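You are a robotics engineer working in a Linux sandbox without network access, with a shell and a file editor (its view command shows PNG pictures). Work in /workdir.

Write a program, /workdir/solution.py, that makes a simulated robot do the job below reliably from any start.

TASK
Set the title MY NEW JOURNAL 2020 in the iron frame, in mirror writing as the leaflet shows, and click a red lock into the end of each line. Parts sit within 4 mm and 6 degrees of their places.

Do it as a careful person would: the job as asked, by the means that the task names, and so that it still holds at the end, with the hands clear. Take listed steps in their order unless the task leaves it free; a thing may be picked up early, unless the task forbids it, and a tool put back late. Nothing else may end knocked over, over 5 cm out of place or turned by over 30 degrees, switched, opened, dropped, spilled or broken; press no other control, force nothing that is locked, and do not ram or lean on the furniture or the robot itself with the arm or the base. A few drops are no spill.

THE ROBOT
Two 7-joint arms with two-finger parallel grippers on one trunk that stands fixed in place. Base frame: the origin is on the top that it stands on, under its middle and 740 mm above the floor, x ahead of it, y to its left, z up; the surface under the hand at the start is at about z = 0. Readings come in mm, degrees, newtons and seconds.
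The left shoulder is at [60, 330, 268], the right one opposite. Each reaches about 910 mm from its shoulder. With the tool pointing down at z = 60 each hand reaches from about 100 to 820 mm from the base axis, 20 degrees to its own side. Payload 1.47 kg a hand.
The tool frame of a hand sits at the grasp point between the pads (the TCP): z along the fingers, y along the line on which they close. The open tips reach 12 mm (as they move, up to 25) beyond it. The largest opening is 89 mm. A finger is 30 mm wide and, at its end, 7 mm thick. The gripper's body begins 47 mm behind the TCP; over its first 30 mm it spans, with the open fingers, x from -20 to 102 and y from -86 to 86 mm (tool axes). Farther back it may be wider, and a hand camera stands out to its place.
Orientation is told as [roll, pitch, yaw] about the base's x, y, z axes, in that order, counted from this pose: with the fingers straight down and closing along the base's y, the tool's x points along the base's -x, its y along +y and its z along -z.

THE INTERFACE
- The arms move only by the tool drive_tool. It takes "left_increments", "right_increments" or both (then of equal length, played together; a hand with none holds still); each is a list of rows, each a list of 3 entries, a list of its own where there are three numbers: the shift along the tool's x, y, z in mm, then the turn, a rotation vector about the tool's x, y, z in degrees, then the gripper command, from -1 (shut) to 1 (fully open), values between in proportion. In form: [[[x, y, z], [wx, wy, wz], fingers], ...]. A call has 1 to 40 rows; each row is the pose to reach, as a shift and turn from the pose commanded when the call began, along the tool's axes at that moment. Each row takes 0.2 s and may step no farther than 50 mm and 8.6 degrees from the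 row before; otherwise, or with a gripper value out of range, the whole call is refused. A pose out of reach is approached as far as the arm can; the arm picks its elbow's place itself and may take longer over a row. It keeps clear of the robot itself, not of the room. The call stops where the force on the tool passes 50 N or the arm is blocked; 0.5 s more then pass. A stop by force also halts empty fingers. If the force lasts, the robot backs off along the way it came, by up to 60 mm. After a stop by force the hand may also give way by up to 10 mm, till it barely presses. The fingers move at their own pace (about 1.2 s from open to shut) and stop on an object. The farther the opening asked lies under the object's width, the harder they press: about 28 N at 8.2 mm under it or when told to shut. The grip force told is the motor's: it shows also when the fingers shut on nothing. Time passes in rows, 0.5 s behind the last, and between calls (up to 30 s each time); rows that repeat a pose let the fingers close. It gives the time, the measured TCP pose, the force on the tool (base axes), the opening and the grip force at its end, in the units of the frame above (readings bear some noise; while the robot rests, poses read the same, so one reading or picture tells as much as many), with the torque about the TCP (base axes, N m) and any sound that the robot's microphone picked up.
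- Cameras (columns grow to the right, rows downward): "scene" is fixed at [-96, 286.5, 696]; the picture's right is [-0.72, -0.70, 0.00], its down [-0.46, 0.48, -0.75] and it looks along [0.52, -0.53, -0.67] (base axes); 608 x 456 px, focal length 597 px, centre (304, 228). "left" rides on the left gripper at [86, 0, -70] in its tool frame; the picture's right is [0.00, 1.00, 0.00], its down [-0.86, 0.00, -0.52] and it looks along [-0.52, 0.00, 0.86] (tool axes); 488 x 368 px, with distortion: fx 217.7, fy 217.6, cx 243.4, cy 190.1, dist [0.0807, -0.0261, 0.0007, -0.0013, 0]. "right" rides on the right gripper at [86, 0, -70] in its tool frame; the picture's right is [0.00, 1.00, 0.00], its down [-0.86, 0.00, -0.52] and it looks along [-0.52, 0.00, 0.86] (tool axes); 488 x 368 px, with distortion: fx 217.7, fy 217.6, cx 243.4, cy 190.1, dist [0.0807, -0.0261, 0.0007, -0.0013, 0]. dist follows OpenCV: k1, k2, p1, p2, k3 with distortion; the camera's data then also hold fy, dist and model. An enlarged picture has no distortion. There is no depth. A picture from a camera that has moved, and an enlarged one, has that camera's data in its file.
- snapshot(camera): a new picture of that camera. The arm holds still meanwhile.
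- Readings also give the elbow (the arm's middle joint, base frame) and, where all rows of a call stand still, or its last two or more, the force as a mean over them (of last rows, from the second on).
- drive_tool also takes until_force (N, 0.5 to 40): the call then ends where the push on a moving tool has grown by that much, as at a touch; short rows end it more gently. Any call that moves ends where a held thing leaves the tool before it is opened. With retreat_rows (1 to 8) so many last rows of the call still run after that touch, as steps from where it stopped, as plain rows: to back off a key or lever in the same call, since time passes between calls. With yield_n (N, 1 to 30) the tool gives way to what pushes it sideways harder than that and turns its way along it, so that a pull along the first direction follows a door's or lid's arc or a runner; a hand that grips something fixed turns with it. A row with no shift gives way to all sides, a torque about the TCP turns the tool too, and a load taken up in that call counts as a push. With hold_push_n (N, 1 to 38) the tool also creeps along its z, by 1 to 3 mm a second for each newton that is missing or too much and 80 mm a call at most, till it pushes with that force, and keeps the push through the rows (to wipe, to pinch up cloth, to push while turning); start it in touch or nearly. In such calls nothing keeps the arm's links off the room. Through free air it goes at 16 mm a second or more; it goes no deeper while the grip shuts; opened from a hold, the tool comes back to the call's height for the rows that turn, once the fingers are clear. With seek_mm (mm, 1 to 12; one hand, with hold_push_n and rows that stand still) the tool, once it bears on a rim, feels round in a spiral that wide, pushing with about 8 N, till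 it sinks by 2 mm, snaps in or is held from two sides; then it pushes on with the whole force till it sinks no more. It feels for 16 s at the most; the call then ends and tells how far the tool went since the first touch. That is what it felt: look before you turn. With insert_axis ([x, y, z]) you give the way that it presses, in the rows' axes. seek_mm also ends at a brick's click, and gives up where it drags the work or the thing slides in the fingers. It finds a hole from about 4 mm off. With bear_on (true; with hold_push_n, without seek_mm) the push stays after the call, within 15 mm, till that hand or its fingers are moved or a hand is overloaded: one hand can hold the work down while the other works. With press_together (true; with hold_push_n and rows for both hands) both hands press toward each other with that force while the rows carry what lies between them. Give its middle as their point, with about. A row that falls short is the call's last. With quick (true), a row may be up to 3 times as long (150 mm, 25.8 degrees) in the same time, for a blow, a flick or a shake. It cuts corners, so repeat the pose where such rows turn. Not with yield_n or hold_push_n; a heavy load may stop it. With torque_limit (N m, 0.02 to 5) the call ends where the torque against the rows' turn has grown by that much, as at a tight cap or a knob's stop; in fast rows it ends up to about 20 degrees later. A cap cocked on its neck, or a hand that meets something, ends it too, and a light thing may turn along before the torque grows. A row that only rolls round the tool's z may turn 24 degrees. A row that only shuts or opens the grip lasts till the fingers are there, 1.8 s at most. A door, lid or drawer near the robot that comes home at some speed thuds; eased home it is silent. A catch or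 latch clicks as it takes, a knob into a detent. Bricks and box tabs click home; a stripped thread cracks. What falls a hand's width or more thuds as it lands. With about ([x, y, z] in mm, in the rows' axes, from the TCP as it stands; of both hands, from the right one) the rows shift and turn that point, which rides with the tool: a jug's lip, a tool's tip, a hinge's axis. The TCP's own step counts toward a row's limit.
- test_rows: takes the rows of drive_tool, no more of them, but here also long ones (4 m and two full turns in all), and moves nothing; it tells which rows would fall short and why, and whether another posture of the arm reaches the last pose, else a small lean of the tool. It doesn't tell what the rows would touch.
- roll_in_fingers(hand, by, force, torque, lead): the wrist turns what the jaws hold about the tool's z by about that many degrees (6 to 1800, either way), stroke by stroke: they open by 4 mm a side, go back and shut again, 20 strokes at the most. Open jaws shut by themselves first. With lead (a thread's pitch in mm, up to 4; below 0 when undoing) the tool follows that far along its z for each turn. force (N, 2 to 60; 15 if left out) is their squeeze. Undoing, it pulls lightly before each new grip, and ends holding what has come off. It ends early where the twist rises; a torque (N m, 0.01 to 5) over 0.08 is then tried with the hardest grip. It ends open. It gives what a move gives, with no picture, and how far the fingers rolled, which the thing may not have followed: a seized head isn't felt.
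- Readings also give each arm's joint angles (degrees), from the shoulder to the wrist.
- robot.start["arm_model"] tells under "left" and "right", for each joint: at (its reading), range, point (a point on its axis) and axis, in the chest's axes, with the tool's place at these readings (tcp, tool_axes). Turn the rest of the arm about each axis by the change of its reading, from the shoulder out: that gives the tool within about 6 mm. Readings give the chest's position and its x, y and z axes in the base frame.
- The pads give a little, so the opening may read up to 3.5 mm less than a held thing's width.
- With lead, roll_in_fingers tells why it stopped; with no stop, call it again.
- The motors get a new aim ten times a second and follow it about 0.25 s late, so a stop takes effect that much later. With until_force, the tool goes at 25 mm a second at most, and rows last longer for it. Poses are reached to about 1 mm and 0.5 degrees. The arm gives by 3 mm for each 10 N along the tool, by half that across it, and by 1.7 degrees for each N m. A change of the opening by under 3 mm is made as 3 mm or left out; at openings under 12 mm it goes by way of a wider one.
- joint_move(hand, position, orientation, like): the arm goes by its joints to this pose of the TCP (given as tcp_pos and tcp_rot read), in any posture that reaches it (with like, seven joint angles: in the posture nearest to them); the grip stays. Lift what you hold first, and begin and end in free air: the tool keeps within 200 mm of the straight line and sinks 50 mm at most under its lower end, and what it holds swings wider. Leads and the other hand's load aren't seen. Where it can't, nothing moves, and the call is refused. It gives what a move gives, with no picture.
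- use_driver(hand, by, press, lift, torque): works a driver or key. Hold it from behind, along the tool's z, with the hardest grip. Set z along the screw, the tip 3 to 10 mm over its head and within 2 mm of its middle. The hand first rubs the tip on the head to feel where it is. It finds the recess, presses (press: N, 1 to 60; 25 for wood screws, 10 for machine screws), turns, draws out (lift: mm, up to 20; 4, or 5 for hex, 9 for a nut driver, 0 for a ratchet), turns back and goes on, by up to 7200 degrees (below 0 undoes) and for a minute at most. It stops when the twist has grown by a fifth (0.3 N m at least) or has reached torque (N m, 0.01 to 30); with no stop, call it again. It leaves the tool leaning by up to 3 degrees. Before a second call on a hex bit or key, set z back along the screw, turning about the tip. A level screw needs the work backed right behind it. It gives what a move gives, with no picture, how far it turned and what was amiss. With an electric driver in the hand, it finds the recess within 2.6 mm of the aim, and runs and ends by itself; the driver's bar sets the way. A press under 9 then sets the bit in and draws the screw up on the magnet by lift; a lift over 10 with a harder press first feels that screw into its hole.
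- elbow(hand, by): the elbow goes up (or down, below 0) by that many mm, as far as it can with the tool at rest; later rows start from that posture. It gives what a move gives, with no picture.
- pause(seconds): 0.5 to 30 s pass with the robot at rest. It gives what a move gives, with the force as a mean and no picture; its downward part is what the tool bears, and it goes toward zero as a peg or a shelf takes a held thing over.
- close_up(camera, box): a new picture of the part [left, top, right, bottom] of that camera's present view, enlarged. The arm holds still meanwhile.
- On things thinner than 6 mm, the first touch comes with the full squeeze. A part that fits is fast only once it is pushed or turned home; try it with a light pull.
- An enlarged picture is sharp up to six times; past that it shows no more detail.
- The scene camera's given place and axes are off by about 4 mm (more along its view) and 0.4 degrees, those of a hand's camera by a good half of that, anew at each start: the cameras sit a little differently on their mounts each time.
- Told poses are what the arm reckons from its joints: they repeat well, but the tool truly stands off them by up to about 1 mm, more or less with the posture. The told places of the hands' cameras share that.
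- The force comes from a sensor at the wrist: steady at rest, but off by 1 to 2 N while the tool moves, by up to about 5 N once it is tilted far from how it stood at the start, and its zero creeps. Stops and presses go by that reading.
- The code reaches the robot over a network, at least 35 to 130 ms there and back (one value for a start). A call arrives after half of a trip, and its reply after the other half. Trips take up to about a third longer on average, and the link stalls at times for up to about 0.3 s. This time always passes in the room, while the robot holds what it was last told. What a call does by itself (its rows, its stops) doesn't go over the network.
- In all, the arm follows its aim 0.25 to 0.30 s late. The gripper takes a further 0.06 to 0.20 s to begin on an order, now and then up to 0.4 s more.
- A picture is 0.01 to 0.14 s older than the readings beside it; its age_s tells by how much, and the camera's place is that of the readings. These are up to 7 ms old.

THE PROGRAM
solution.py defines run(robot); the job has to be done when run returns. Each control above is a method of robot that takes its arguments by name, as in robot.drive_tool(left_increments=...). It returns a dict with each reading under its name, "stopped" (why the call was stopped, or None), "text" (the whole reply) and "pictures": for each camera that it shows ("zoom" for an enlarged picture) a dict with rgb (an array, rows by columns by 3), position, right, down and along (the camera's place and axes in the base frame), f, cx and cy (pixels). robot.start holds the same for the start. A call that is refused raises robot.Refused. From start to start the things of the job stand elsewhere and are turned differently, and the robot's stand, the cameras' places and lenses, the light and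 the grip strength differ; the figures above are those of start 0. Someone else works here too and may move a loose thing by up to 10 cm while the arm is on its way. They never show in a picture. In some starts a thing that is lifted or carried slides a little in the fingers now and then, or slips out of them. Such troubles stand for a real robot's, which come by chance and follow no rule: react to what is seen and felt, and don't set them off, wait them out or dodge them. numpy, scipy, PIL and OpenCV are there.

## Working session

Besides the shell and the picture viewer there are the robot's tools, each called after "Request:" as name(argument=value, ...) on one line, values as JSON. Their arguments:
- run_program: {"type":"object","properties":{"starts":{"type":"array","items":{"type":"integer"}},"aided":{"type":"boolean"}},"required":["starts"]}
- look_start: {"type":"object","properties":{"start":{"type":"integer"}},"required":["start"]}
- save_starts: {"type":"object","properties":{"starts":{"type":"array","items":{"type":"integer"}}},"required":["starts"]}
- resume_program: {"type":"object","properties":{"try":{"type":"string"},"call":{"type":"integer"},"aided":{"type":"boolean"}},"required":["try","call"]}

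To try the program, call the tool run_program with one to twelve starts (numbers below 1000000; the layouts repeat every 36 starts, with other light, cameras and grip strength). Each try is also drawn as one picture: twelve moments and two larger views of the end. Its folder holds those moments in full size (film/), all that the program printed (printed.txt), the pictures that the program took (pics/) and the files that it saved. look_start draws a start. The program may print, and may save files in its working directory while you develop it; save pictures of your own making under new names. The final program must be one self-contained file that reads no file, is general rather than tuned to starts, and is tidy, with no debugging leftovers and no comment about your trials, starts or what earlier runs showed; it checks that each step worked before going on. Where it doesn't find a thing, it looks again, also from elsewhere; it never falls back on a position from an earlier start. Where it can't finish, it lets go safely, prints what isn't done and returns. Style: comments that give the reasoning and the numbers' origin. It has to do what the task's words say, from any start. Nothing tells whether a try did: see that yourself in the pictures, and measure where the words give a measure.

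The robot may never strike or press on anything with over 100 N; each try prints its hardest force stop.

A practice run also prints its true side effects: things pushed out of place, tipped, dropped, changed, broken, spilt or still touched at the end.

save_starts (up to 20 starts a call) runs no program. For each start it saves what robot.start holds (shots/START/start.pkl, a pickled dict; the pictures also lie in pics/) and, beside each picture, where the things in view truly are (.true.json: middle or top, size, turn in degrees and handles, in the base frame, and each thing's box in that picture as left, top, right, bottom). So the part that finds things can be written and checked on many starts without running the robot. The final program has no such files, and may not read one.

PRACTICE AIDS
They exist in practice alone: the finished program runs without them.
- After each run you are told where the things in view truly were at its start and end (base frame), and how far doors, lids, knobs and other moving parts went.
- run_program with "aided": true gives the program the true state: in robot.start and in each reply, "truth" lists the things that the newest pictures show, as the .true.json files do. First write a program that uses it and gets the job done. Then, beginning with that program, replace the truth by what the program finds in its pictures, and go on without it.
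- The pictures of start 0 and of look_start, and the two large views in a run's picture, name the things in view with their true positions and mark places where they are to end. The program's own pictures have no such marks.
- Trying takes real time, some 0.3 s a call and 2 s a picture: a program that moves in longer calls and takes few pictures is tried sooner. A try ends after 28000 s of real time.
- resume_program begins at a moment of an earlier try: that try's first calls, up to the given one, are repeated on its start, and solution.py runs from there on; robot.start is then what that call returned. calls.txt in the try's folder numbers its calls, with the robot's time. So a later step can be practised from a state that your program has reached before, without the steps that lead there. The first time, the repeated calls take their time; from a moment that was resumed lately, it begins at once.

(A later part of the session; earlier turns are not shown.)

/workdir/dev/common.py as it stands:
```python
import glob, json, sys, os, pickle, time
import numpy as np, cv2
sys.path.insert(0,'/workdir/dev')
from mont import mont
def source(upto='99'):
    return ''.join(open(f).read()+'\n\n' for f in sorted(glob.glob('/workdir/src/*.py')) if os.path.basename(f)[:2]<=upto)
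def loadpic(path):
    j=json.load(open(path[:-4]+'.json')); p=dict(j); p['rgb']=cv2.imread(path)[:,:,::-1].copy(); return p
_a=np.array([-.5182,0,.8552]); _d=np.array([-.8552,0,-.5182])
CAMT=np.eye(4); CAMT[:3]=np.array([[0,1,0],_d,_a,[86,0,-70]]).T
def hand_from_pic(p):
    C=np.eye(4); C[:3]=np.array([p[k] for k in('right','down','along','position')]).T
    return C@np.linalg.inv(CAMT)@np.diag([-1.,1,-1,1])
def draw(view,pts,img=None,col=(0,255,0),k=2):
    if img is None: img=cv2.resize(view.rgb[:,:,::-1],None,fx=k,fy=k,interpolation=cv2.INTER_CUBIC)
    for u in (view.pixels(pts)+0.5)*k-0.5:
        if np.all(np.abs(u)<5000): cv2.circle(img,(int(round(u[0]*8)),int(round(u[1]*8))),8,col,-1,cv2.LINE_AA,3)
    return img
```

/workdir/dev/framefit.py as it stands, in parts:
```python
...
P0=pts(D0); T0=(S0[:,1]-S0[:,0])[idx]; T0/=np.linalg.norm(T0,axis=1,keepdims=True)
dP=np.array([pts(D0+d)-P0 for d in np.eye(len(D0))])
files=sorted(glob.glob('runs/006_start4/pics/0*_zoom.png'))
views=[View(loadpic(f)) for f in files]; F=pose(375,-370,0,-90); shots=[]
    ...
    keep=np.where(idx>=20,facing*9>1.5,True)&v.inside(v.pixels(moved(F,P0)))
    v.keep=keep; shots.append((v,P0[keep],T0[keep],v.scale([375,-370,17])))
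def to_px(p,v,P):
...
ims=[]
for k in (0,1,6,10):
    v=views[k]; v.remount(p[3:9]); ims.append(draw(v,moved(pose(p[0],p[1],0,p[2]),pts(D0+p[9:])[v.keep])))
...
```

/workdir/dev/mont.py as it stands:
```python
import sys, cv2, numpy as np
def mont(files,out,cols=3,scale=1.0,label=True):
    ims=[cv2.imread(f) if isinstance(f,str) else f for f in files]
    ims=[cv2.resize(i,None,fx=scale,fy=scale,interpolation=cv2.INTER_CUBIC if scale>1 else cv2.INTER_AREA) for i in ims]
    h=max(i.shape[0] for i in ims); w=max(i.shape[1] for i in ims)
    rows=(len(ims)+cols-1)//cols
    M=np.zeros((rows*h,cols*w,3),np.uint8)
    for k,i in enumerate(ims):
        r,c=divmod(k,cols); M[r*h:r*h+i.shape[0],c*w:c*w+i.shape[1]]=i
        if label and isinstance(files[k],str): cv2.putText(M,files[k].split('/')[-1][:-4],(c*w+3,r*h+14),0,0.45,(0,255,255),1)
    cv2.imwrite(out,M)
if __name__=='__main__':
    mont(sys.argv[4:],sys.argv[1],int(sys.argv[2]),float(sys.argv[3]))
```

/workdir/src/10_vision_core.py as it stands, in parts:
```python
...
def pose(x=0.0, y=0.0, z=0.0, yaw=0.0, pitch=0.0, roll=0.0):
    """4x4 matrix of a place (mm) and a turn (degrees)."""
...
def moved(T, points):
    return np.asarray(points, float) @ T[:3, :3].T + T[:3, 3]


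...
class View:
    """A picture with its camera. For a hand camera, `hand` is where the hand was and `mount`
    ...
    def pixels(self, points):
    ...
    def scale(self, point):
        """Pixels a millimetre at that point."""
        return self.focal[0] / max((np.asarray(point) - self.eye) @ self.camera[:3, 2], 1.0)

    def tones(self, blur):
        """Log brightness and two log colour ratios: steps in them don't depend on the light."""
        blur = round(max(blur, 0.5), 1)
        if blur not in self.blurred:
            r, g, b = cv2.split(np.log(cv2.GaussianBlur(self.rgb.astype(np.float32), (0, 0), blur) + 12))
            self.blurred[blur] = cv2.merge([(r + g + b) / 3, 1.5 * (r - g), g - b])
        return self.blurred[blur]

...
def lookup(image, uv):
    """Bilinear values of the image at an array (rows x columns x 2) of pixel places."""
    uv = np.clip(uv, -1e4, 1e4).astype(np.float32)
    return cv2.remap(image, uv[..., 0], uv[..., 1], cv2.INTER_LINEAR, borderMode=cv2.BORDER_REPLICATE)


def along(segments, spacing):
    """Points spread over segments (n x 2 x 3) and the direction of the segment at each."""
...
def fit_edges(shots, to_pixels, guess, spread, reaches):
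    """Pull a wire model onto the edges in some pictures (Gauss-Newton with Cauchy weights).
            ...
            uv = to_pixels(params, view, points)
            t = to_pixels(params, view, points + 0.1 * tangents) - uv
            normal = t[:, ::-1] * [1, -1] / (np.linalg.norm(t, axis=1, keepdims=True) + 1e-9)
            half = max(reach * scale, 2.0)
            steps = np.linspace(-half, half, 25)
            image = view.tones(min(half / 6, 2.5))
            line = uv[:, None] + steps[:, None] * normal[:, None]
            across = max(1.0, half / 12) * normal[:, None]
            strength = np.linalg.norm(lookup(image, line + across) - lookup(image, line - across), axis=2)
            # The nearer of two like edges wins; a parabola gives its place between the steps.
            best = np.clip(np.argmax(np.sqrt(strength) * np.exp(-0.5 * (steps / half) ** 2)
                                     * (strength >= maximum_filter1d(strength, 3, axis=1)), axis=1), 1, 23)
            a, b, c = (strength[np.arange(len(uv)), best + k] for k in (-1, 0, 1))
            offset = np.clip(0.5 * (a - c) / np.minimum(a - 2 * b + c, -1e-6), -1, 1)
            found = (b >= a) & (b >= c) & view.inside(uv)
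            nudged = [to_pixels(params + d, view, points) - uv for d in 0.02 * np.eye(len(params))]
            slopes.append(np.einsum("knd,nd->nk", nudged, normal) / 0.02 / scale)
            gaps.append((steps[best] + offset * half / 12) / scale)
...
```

View /workdir/v/a.png

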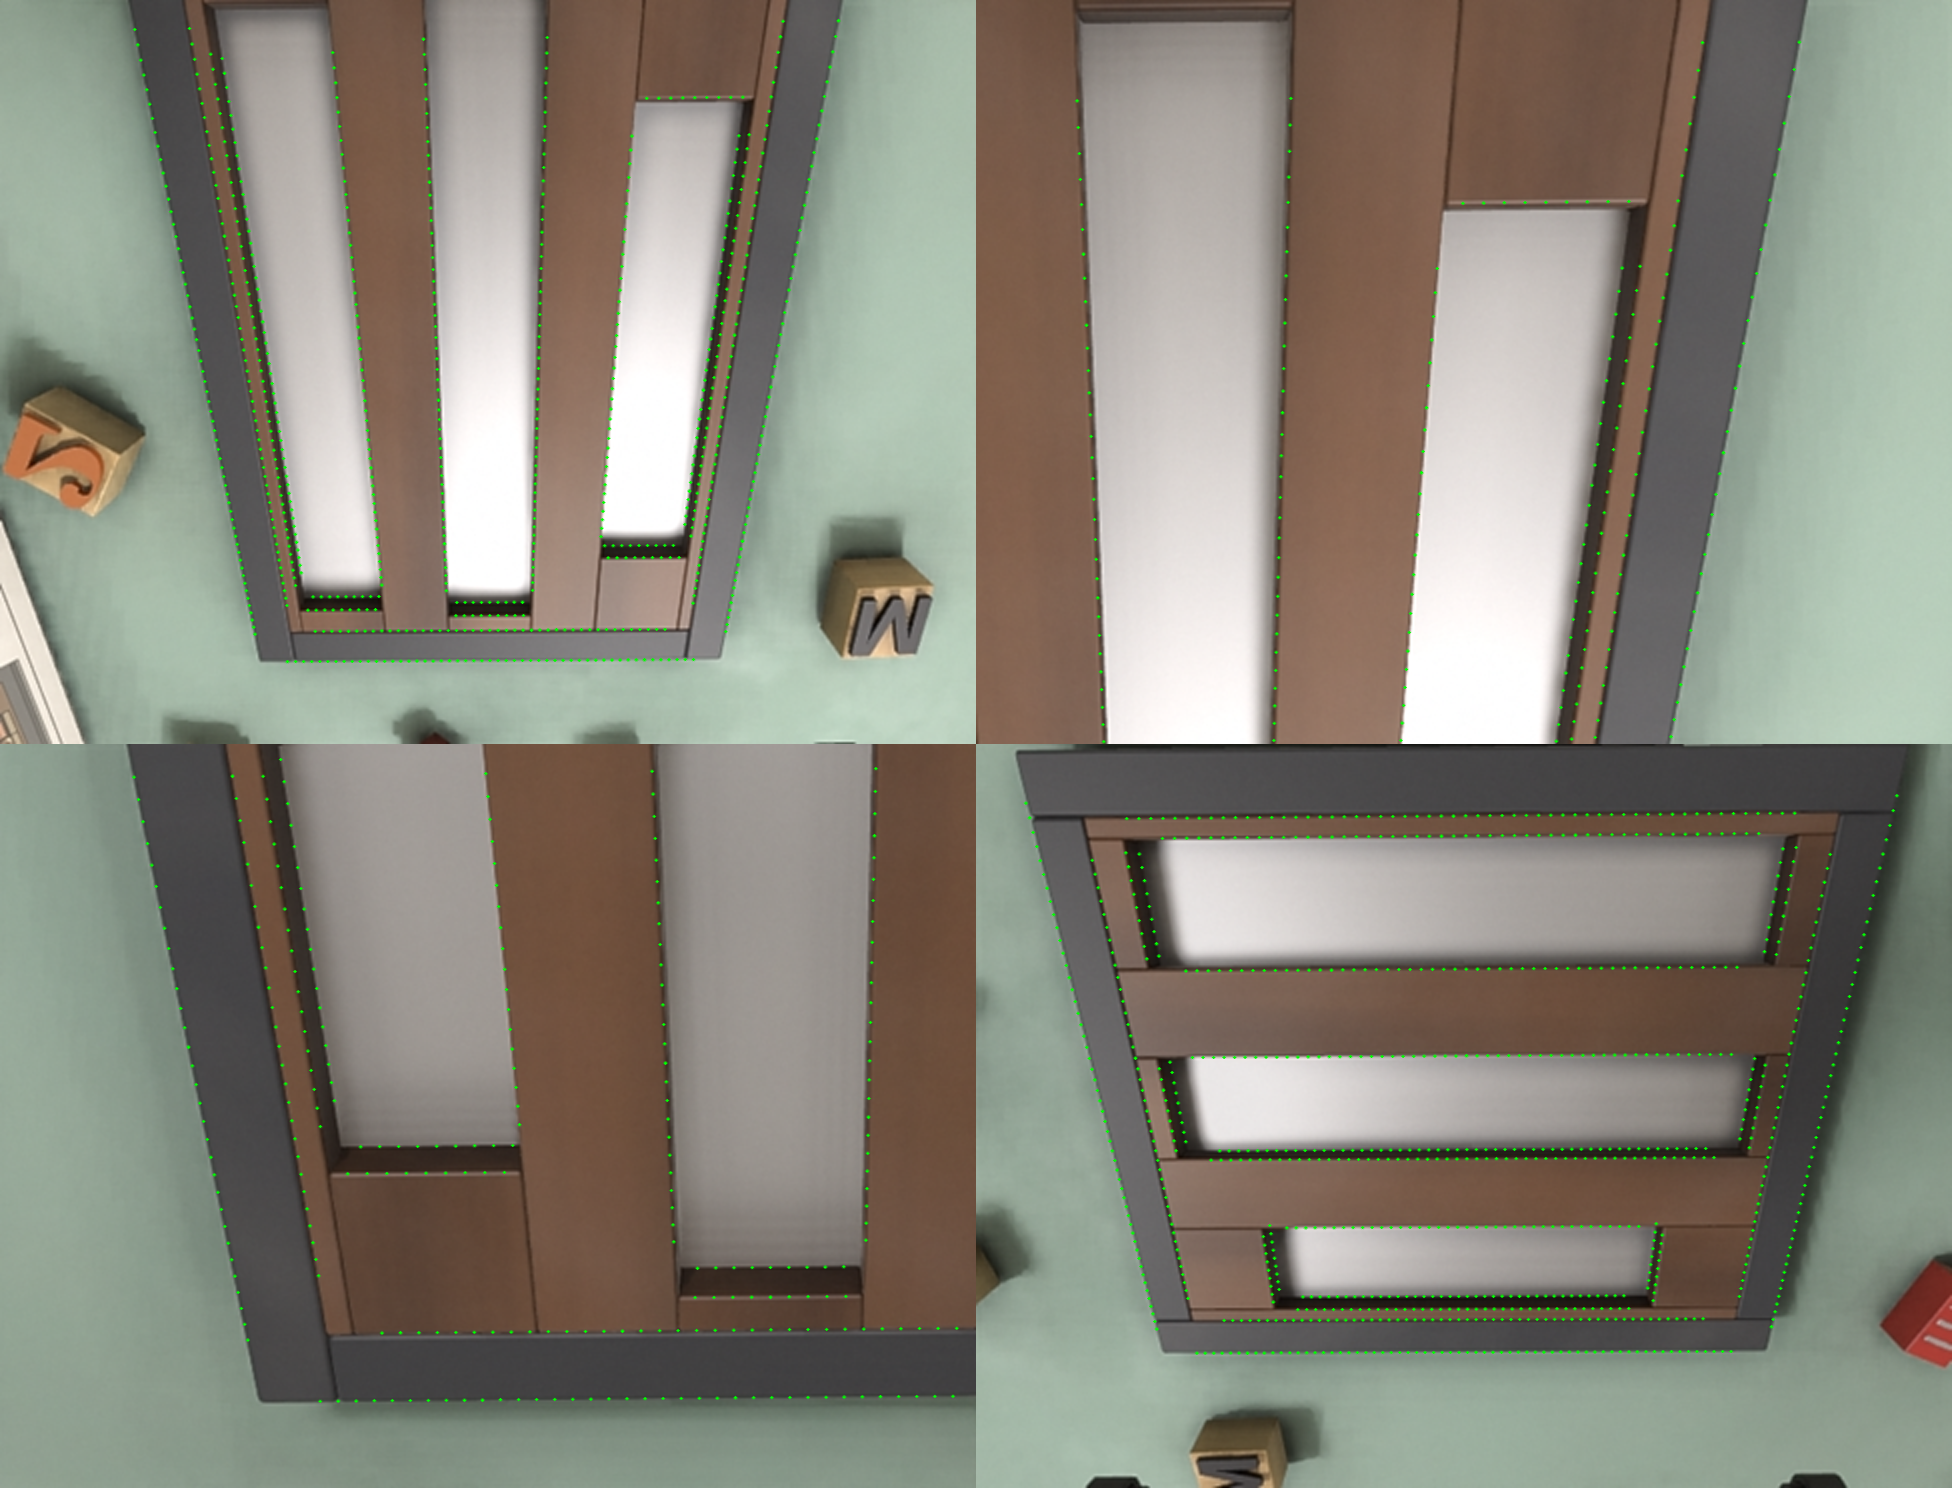

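```bash
cd /workdir; python3 - <<'EOF'
s=open('src/10_vision_core.py').read()
s=s.replace('''        """Log brightness and two log colour ratios: steps in them don't depend on the light."""
        blur = round(max(blur, 0.5), 1)
        if blur not in self.blurred:
            r, g, b = cv2.split(np.log(cv2.GaussianBlur(self.rgb.astype(np.float32), (0, 0), blur) + 12))
''','''        """The smoothed picture as brightness and two colour differences."""
        blur = round(max(blur, 0.5), 1)
        if blur not in self.blurred:
            r, g, b = cv2.split(cv2.GaussianBlur(self.rgb.astype(np.float32), (0, 0), blur))
''')
s=s.replace('''            strength = np.linalg.norm(lookup(image, line + across) - lookup(image, line - across), axis=2)
''','''            ahead, behind = lookup(image, line + across), lookup(image, line - across)
            strength = np.linalg.norm(ahead - behind, axis=2) / (ahead[..., :1].mean(axis=1) + 12)
''')
open('src/10_vision_core.py','w').write(s)
s=open('dev/framefit.py').read()
s=s.replace("files=sorted(glob.glob('runs/006_start4/pics/0*_zoom.png'))","files=sorted(glob.glob('runs/006_start4/pics/0*_zoom.png'))+['runs/011_start4/pics/023_right.png','runs/012_start4/pics/058_right.png','runs/011_start4/pics/018_right.png','runs/011_start4/pics/006_right.png']")
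s=s.replace("    v.keep=keep;","    if v.dist is not None:\n        uv=v.pixels(moved(F,P0)); keep&=~((uv[:,1]>205)&(np.abs(uv[:,0]-243)<48+np.maximum(uv[:,1]-280,0)*1.5))\n    v.keep=keep;")
s=s.replace("(0,1,6,10)","(25,26,27,28)")
open('dev/framefit.py','w').write(s)
EOF
python3 dev/framefit.py | sed 's/np.float64//g' | awk 'NR<=2||NR>24'
```

```text
[ 373.71 -369.23  -90.04   -0.22    1.11   -1.19    0.55   -0.14    0.4    -0.01   -0.01   -0.     -0.02   -0.01    0.02   -0.     -0.     -0.      0.  ] 0.9187914729118347
[ 373.75 -369.08  -90.05   -0.09    0.31   -0.23    0.51   -0.18    0.28] 0.8818850517272949 {'ox': (95.33), 'oy': (75.85), 'ix': (83.43), 'iy': (63.94), 'hw': (13.46), 'pitch': (46.86), 'l0': (75.72), 'l1': (78.08), 'l2': (57.7), 'floor': (8.26)}
038_zoom.png [ 373.79 -369.04  -90.06] 0.99 268
039_zoom.png [ 373.72 -369.15  -89.95] 0.83 278
040_zoom.png [ 373.71 -369.    -90.11] 0.74 258
23_right.png [ 373.94 -368.65  -89.98] 0.96 507
58_right.png [ 373.71 -368.17  -89.98] 0.97 368
18_right.png [ 374.41 -369.55  -89.98] 0.89 526
06_right.png [ 373.86 -369.17  -89.99] 0.76 428
```

View /workdir/v/a.png

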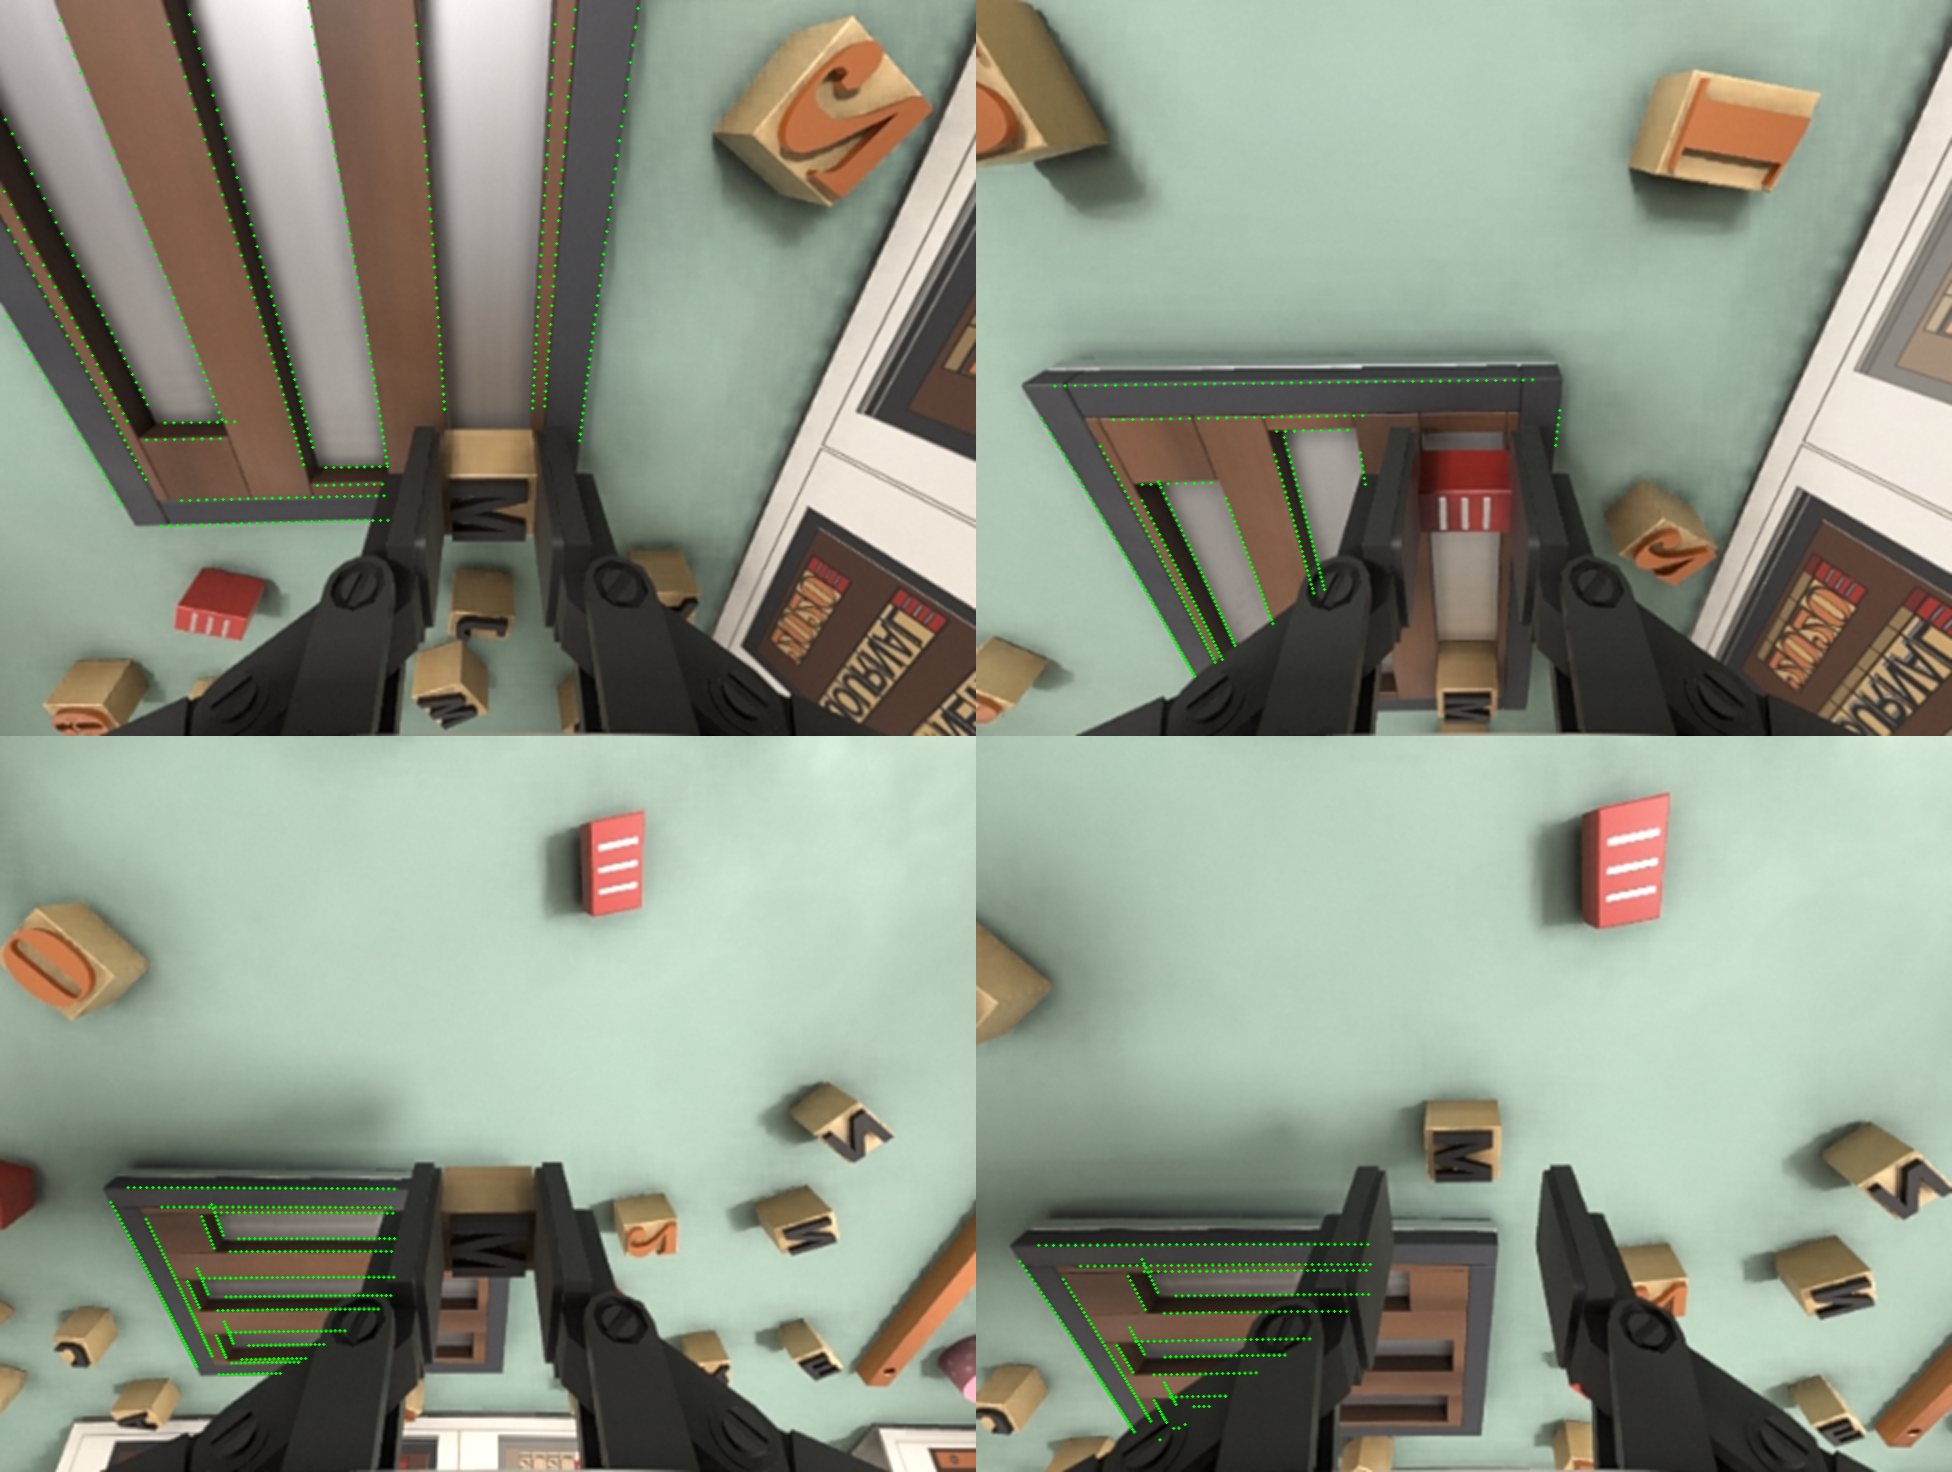

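```bash
cd /workdir; cat > dev/trace.py <<'EOF'
import sys; sys.path.insert(0,'/workdir/dev')
from common import *
exec(source('10'))
np.set_printoptions(suppress=True,precision=2,linewidth=170)
MOUNT=[-0.09,0.31,-0.5,0.51,-0.18,0.28]
A='runs/008_start4/pics/%03d_zoom.png'; B='runs/010_start4/pics/%03d_zoom.png'
L=[('9',A%12,228,-588,None,24),('U',A%30,473,-607,-31,20),('Y',A%35,541,-693,106,21),('A',A%41,493,-515,-176,22),('2',A%53,494,-345,56,22),('2',A%83,324,-205,-168,22),
('N',A%89,318,-131,-150,20),('N',A%95,260,-134,145,20),('M',A%101,250,-290,2,23),('0',A%107,199,-438,-53,27),('*',A%113,146,-470,-14,21),
('L',B%5,284,-603,-77,18),('0',B%8,347,-613,None,27),('W',B%12,403,-587,116,30),('J',B%15,418,-524,-99,16),('#',B%18,393,-217,-138,16),('1',B%22,479,-215,-100,16),('R',B%25,439,-143,-74,21),('E',B%29,424,-85,-45,19),('O',B%56,104,-208,153,22),('O',B%59,104,-208,153,22),
('#',B%32,393,-217,-138,16),('R',B%35,439,-143,-74,21),('N',B%36,318,-131,-150,20),('E',B%37,424,-85,-45,19)]
def box_edges(w,d,h,eye):
    c=[(-w/2,-d/2),(w/2,-d/2),(w/2,d/2),(-w/2,d/2)]; n=[(0,-1),(1,0),(0,1),(-1,0)]
    vis=[np.dot(n[i],eye[:2]-np.array(c[i]))/eye[2]*h>1.2 for i in range(4)]
    S=[]
    for i in range(4):
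        a,b=c[i],c[(i+1)%4]; S.append(((*a,h),(*b,h)))
        if vis[i]: S.append(((*a,0),(*b,0)))
        if vis[i] or vis[i-1]: S.append(((*a,0),(*a,h)))
    return S
def warm(v,x,y):
    g=np.stack(np.meshgrid(np.arange(-30,30,.5)+x,np.arange(-30,30,.5)+y),-1); P=np.dstack([g,np.full(g.shape[:2],15)])
    c=lookup(v.rgb,v.pixels(P)).astype(float); m=(c[...,0]>c[...,1]*1.0).astype(np.uint8)
    n,lab,st,ce=cv2.connectedComponentsWithStats(m); k=1+np.argmax(st[1:,4]); r=cv2.minAreaRect(g[lab==k].astype(np.float32)); return r
res=[];ims=[]
for name,f,x,y,yaw,w in L:
    v=View(loadpic(f),MOUNT if name!='O' else None); h=18.4 if name=='#' else 20
    r=warm(v,x,y)
    starts=[(x+dx,y+dy,yaw) for dx in(-2,0) for dy in (-1,1.5)] if yaw is not None else [(*r[0],r[2]+k*90) for k in (0,1)]
    best=None
    for x0,y0,a0 in starts:
        eye=moved(np.linalg.inv(pose(x0,y0,0,a0)),v.eye); P,T=along(box_edges(w,26,h,eye),0.7)
        def px(p,v,P): return v.pixels(moved(pose(p[0],p[1],p[4],p[2]),P*[1+p[3]/w,1,1+p[5]/h]))
        p,s=fit_edges([(v,P,T,v.scale([x,y,20]))],px,[x0,y0,a0,0,0,0],[4,4,5,.6 if yaw is not None else 3,1.5,1],[3,2,1.5,1,.6,.4,.3])
        if best is None or s>best[1]: best=(p,s,P)
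    p,s,P=best; print(name,f[-12:-9],'pose',p[:3],'w %.2f'%(w+p[3]),'z %.2f h %.2f'%(p[4],h+p[5]),'sup %.2f'%s,'eye',moved(np.linalg.inv(pose(p[0],p[1],0,p[2])),v.eye).round())
    res.append((name,f,p,w+p[3],h+p[5]))
    g=np.stack(np.meshgrid(np.arange(-17,17,.125)+.0625,-(np.arange(-15,15,.125)+.0625)),-1); zt=h+p[5]+(0.6 if name=='#' else 3.2)
    im=lookup(v.rgb,v.pixels(moved(pose(p[0],p[1],p[4],p[2]),np.dstack([g,np.full(g.shape[:2],zt)]))))[:,:,::-1].copy()
    np.save('v/g_%02d.npy'%len(ims),im)
    W=w+p[3]; cv2.rectangle(im,(int((17-W/2)*8),16),(int((17+W/2)*8),224),(255,0,0),1); cv2.putText(im,str(len(ims)),(2,14),0,.5,(0,0,255),1); ims.append(im)
pickle.dump(res,open('v/trace.pkl','wb')); mont(ims,'v/a.png',6,1)
EOF
python3 dev/trace.py
```

```text
9 012 pose [ 230.23 -587.08   88.12] w 24.91 z 1.66 h 19.53 sup 0.99 eye [-23.  14. 181.]
U 030 pose [ 472.18 -605.17  -30.85] w 19.60 z 0.33 h 20.15 sup 1.00 eye [ -9.  -1. 191.]
Y 035 pose [ 540.65 -691.54  106.07] w 20.82 z 0.43 h 20.19 sup 0.99 eye [  8.   7. 192.]
A 041 pose [ 491.84 -513.63 -175.62] w 21.89 z 0.40 h 20.18 sup 1.00 eye [  8.  -4. 191.]
2 053 pose [ 492.79 -343.32   55.91] w 23.21 z -4.83 h 17.85 sup 0.97 eye [ -6.   7. 190.]
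2 083 pose [ 323.74 -204.65 -167.97] w 22.17 z 2.89 h 21.29 sup 0.94 eye [-15.  18. 181.]Traceback (most recent call last):
  File "/workdir/dev/trace.py", line 27, in <module>
    r=warm(v,x,y)
  File "/workdir/dev/trace.py", line 23, in warm
    n,lab,st,ce=cv2.connectedComponentsWithStats(m); k=1+np.argmax(st[1:,4]); r=cv2.minAreaRect(g[lab==k].astype(np.float32)); return r
                                                         ~~~~~~~~~^^^^^^^^^^
    return _wrapfunc(a, 'argmax', axis=axis, out=out, **kwds)
    return bound(*args, **kwds)
ValueError: attempt to get argmax of an empty sequence
```

View /workdir/v/a.png

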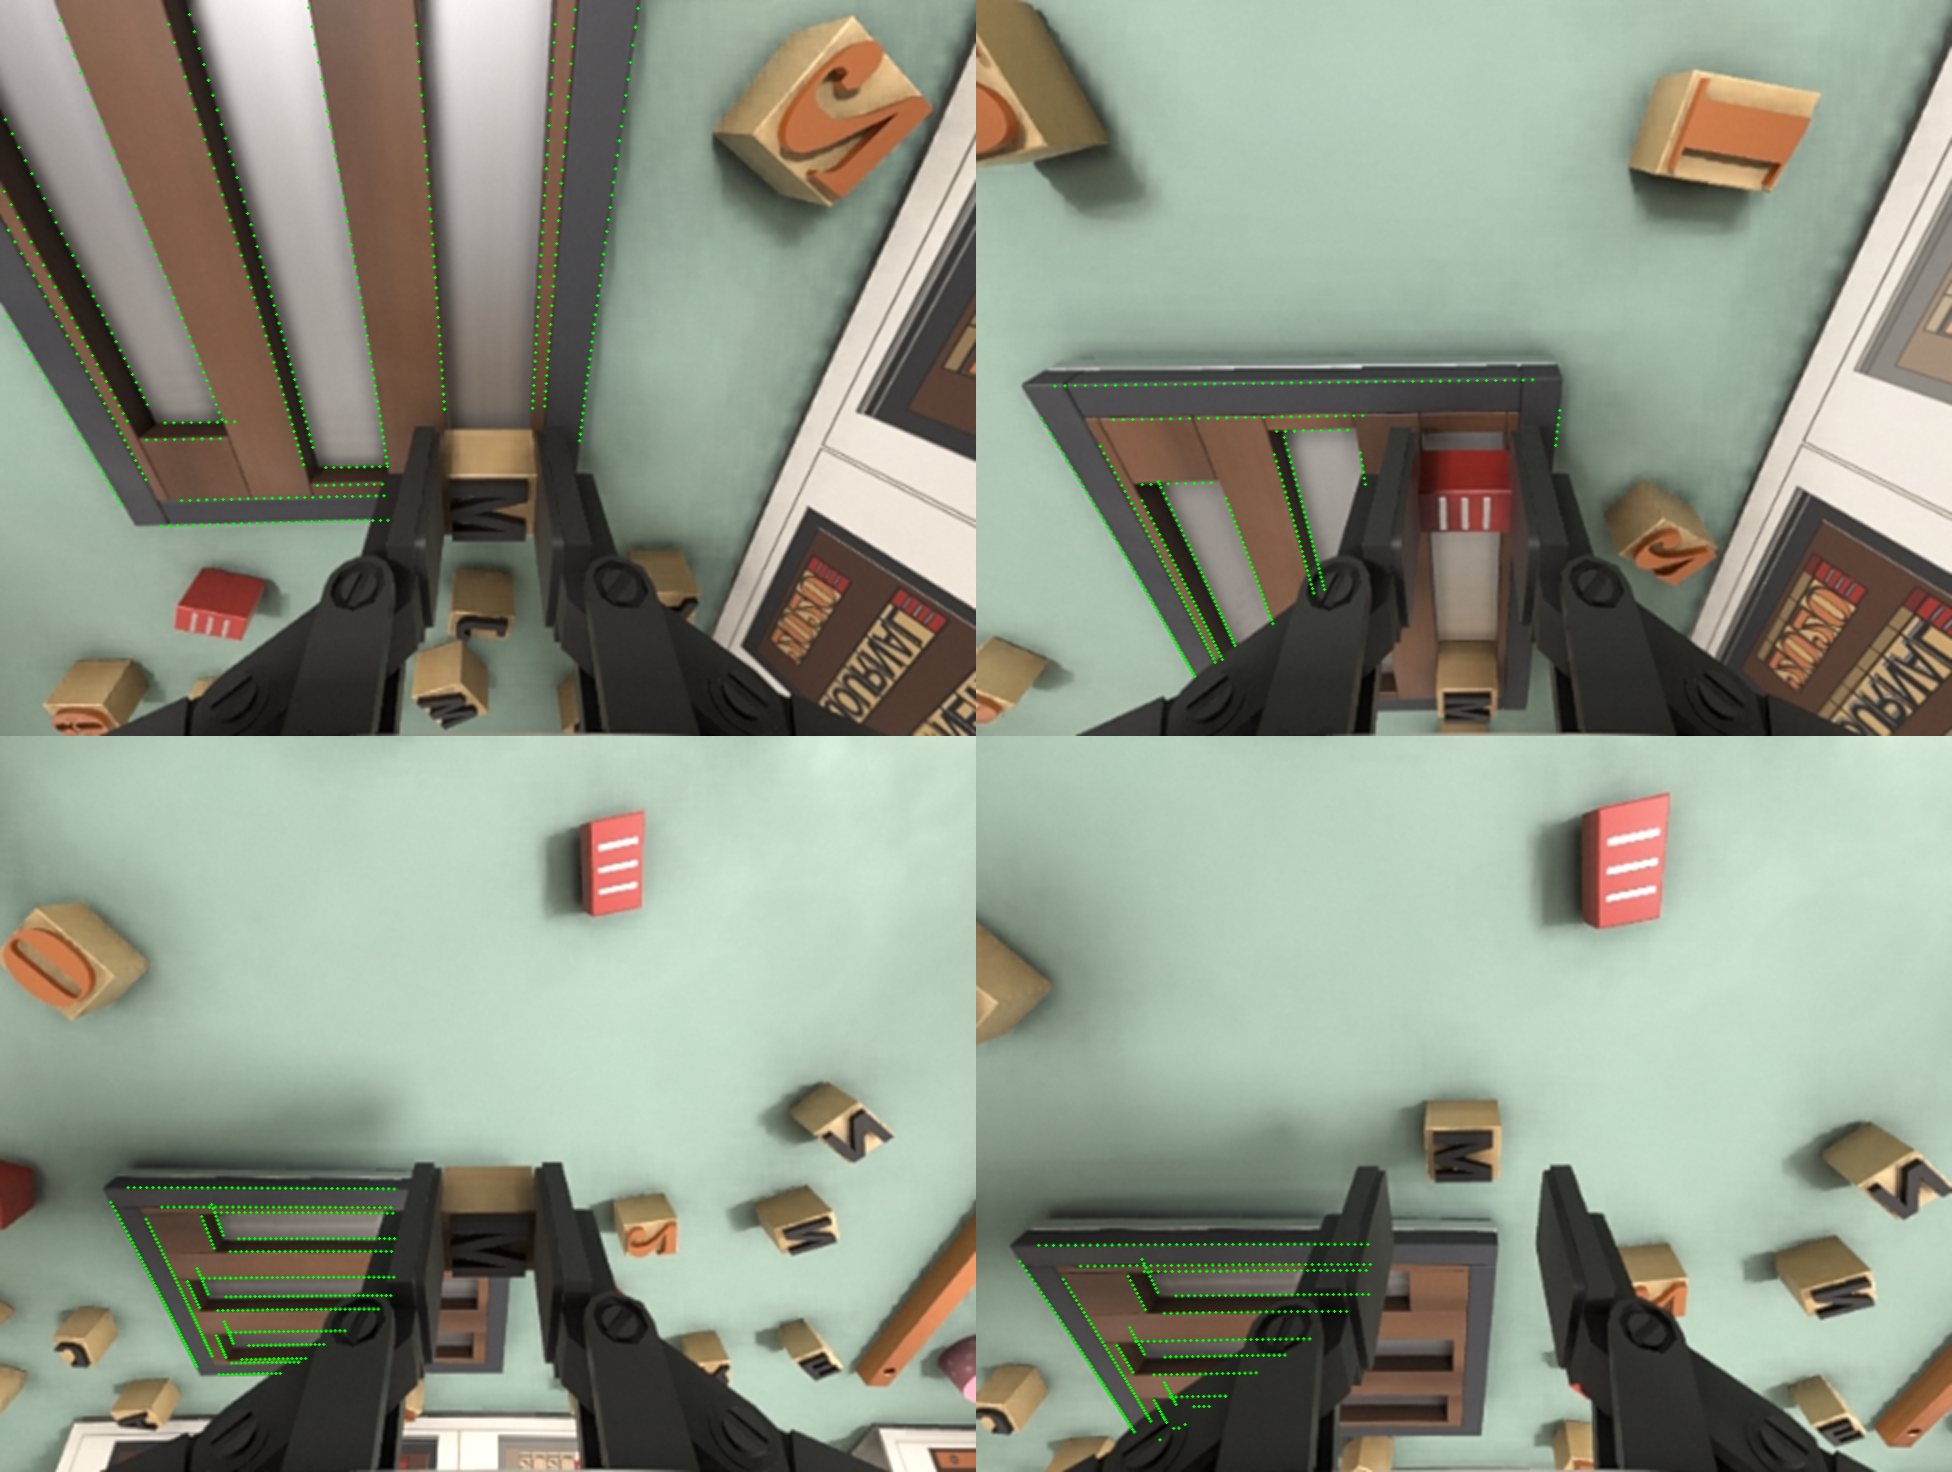

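```bash
cd /workdir; sed -i "s/('N',A%89,318,-131,-150,20),('N',A%95,260,-134,145,20)/('N',A%95,318,-131,-150,20),('N',A%89,260,-134,145,20)/; s/\[4,4,5,.6 if yaw is not None else 3,1.5,1\]/[4,4,5,.3 if yaw is not None else 3,.03 if name!='O' else 1.5,.03 if eye[2]>150 else 1]/" dev/trace.py; python3 dev/trace.py
```

```text
9 012 pose [ 230.29 -586.92   88.01] w 25.09 z 0.01 h 20.00 sup 0.94 eye [-23.  14. 181.]
U 030 pose [ 472.21 -605.18  -30.84] w 19.66 z 0.00 h 20.00 sup 1.00 eye [ -9.  -1. 191.]
Y 035 pose [ 540.69 -691.56  106.06] w 20.90 z 0.00 h 20.00 sup 0.99 eye [  8.   7. 192.]
A 041 pose [ 491.86 -513.65 -175.62] w 21.96 z 0.00 h 20.00 sup 1.00 eye [  8.  -4. 191.]
2 053 pose [ 492.9  -343.7    55.97] w 22.30 z 0.00 h 20.00 sup 0.96 eye [ -6.   7. 190.]
2 083 pose [ 322.94 -204.   -167.98] w 22.28 z 0.00 h 20.00 sup 0.95 eye [-16.  19. 181.]
N 095 pose [ 316.46 -130.08 -149.61] w 19.25 z 0.01 h 20.00 sup 0.98 eye [-25.  -3. 162.]
N 089 pose [ 258.51 -133.36  144.58] w 19.72 z 0.00 h 20.00 sup 1.00 eye [ -5. -25. 161.]
M 101 pose [ 249.55 -289.42    2.4 ] w 22.58 z 0.00 h 20.00 sup 0.91 eye [ 15. -21. 181.]
0 107 pose [ 198.12 -437.37  -52.97] w 27.19 z 0.00 h 20.00 sup 0.91 eye [ 17. -18. 182.]
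* 113 pose [ 144.98 -469.86  -14.55] w 21.46 z 0.00 h 20.00 sup 1.00 eye [ -7. -25. 181.]
L 005 pose [ 282.81 -601.65  -76.85] w 17.58 z 0.00 h 20.00 sup 0.98 eye [ 23.   9. 181.]
0 008 pose [ 349.01 -611.54   44.32] w 26.78 z 0.00 h 20.00 sup 0.99 eye [ -2. -22. 180.]
W 012 pose [ 401.92 -585.69  115.66] w 30.67 z 0.01 h 20.01 sup 0.96 eye [-22. -10. 180.]
J 015 pose [ 416.86 -522.93  -98.74] w 15.75 z 0.00 h 20.00 sup 0.93 eye [  8.  23. 180.]
# 018 pose [ 391.48 -216.03 -137.81] w 16.01 z 0.00 h 18.40 sup 0.99 eye [-22.  10. 181.]
1 022 pose [ 477.59 -214.81 -100.44] w 16.02 z 0.00 h 20.00 sup 0.70 eye [ -9.  20. 180.]
R 025 pose [ 437.84 -142.33  -73.6 ] w 21.11 z 0.00 h 20.00 sup 1.00 eye [ -4.  23. 181.]
E 029 pose [422.55 -83.43 -44.68] w 18.91 z 0.00 h 20.00 sup 1.00 eye [  6.  22. 181.]
O 056 pose [ 104.61 -207.4   152.98] w 22.20 z -1.41 h 19.99 sup 0.94 eye [   4. -175.  210.]
O 059 pose [ 105.1  -207.03  152.83] w 22.13 z -0.65 h 19.99 sup 0.88 eye [  36. -142.  190.]
# 032 pose [ 391.45 -213.46 -137.29] w 16.30 z 0.01 h 17.10 sup 0.83 eye [ 85. 114. 132.]
R 035 pose [ 438.62 -140.02  -73.4 ] w 21.03 z -0.00 h 19.78 sup 0.65 eye [197. -92. 132.]
N 036 pose [ 315.68 -127.21 -149.53] w 19.83 z -0.00 h 19.67 sup 0.92 eye [ 37. 243. 132.]
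E 037 pose [423.3  -80.53 -45.  ] w 19.18 z 0.00 h 19.21 sup 0.83 eye [ 182. -206.  132.]
```

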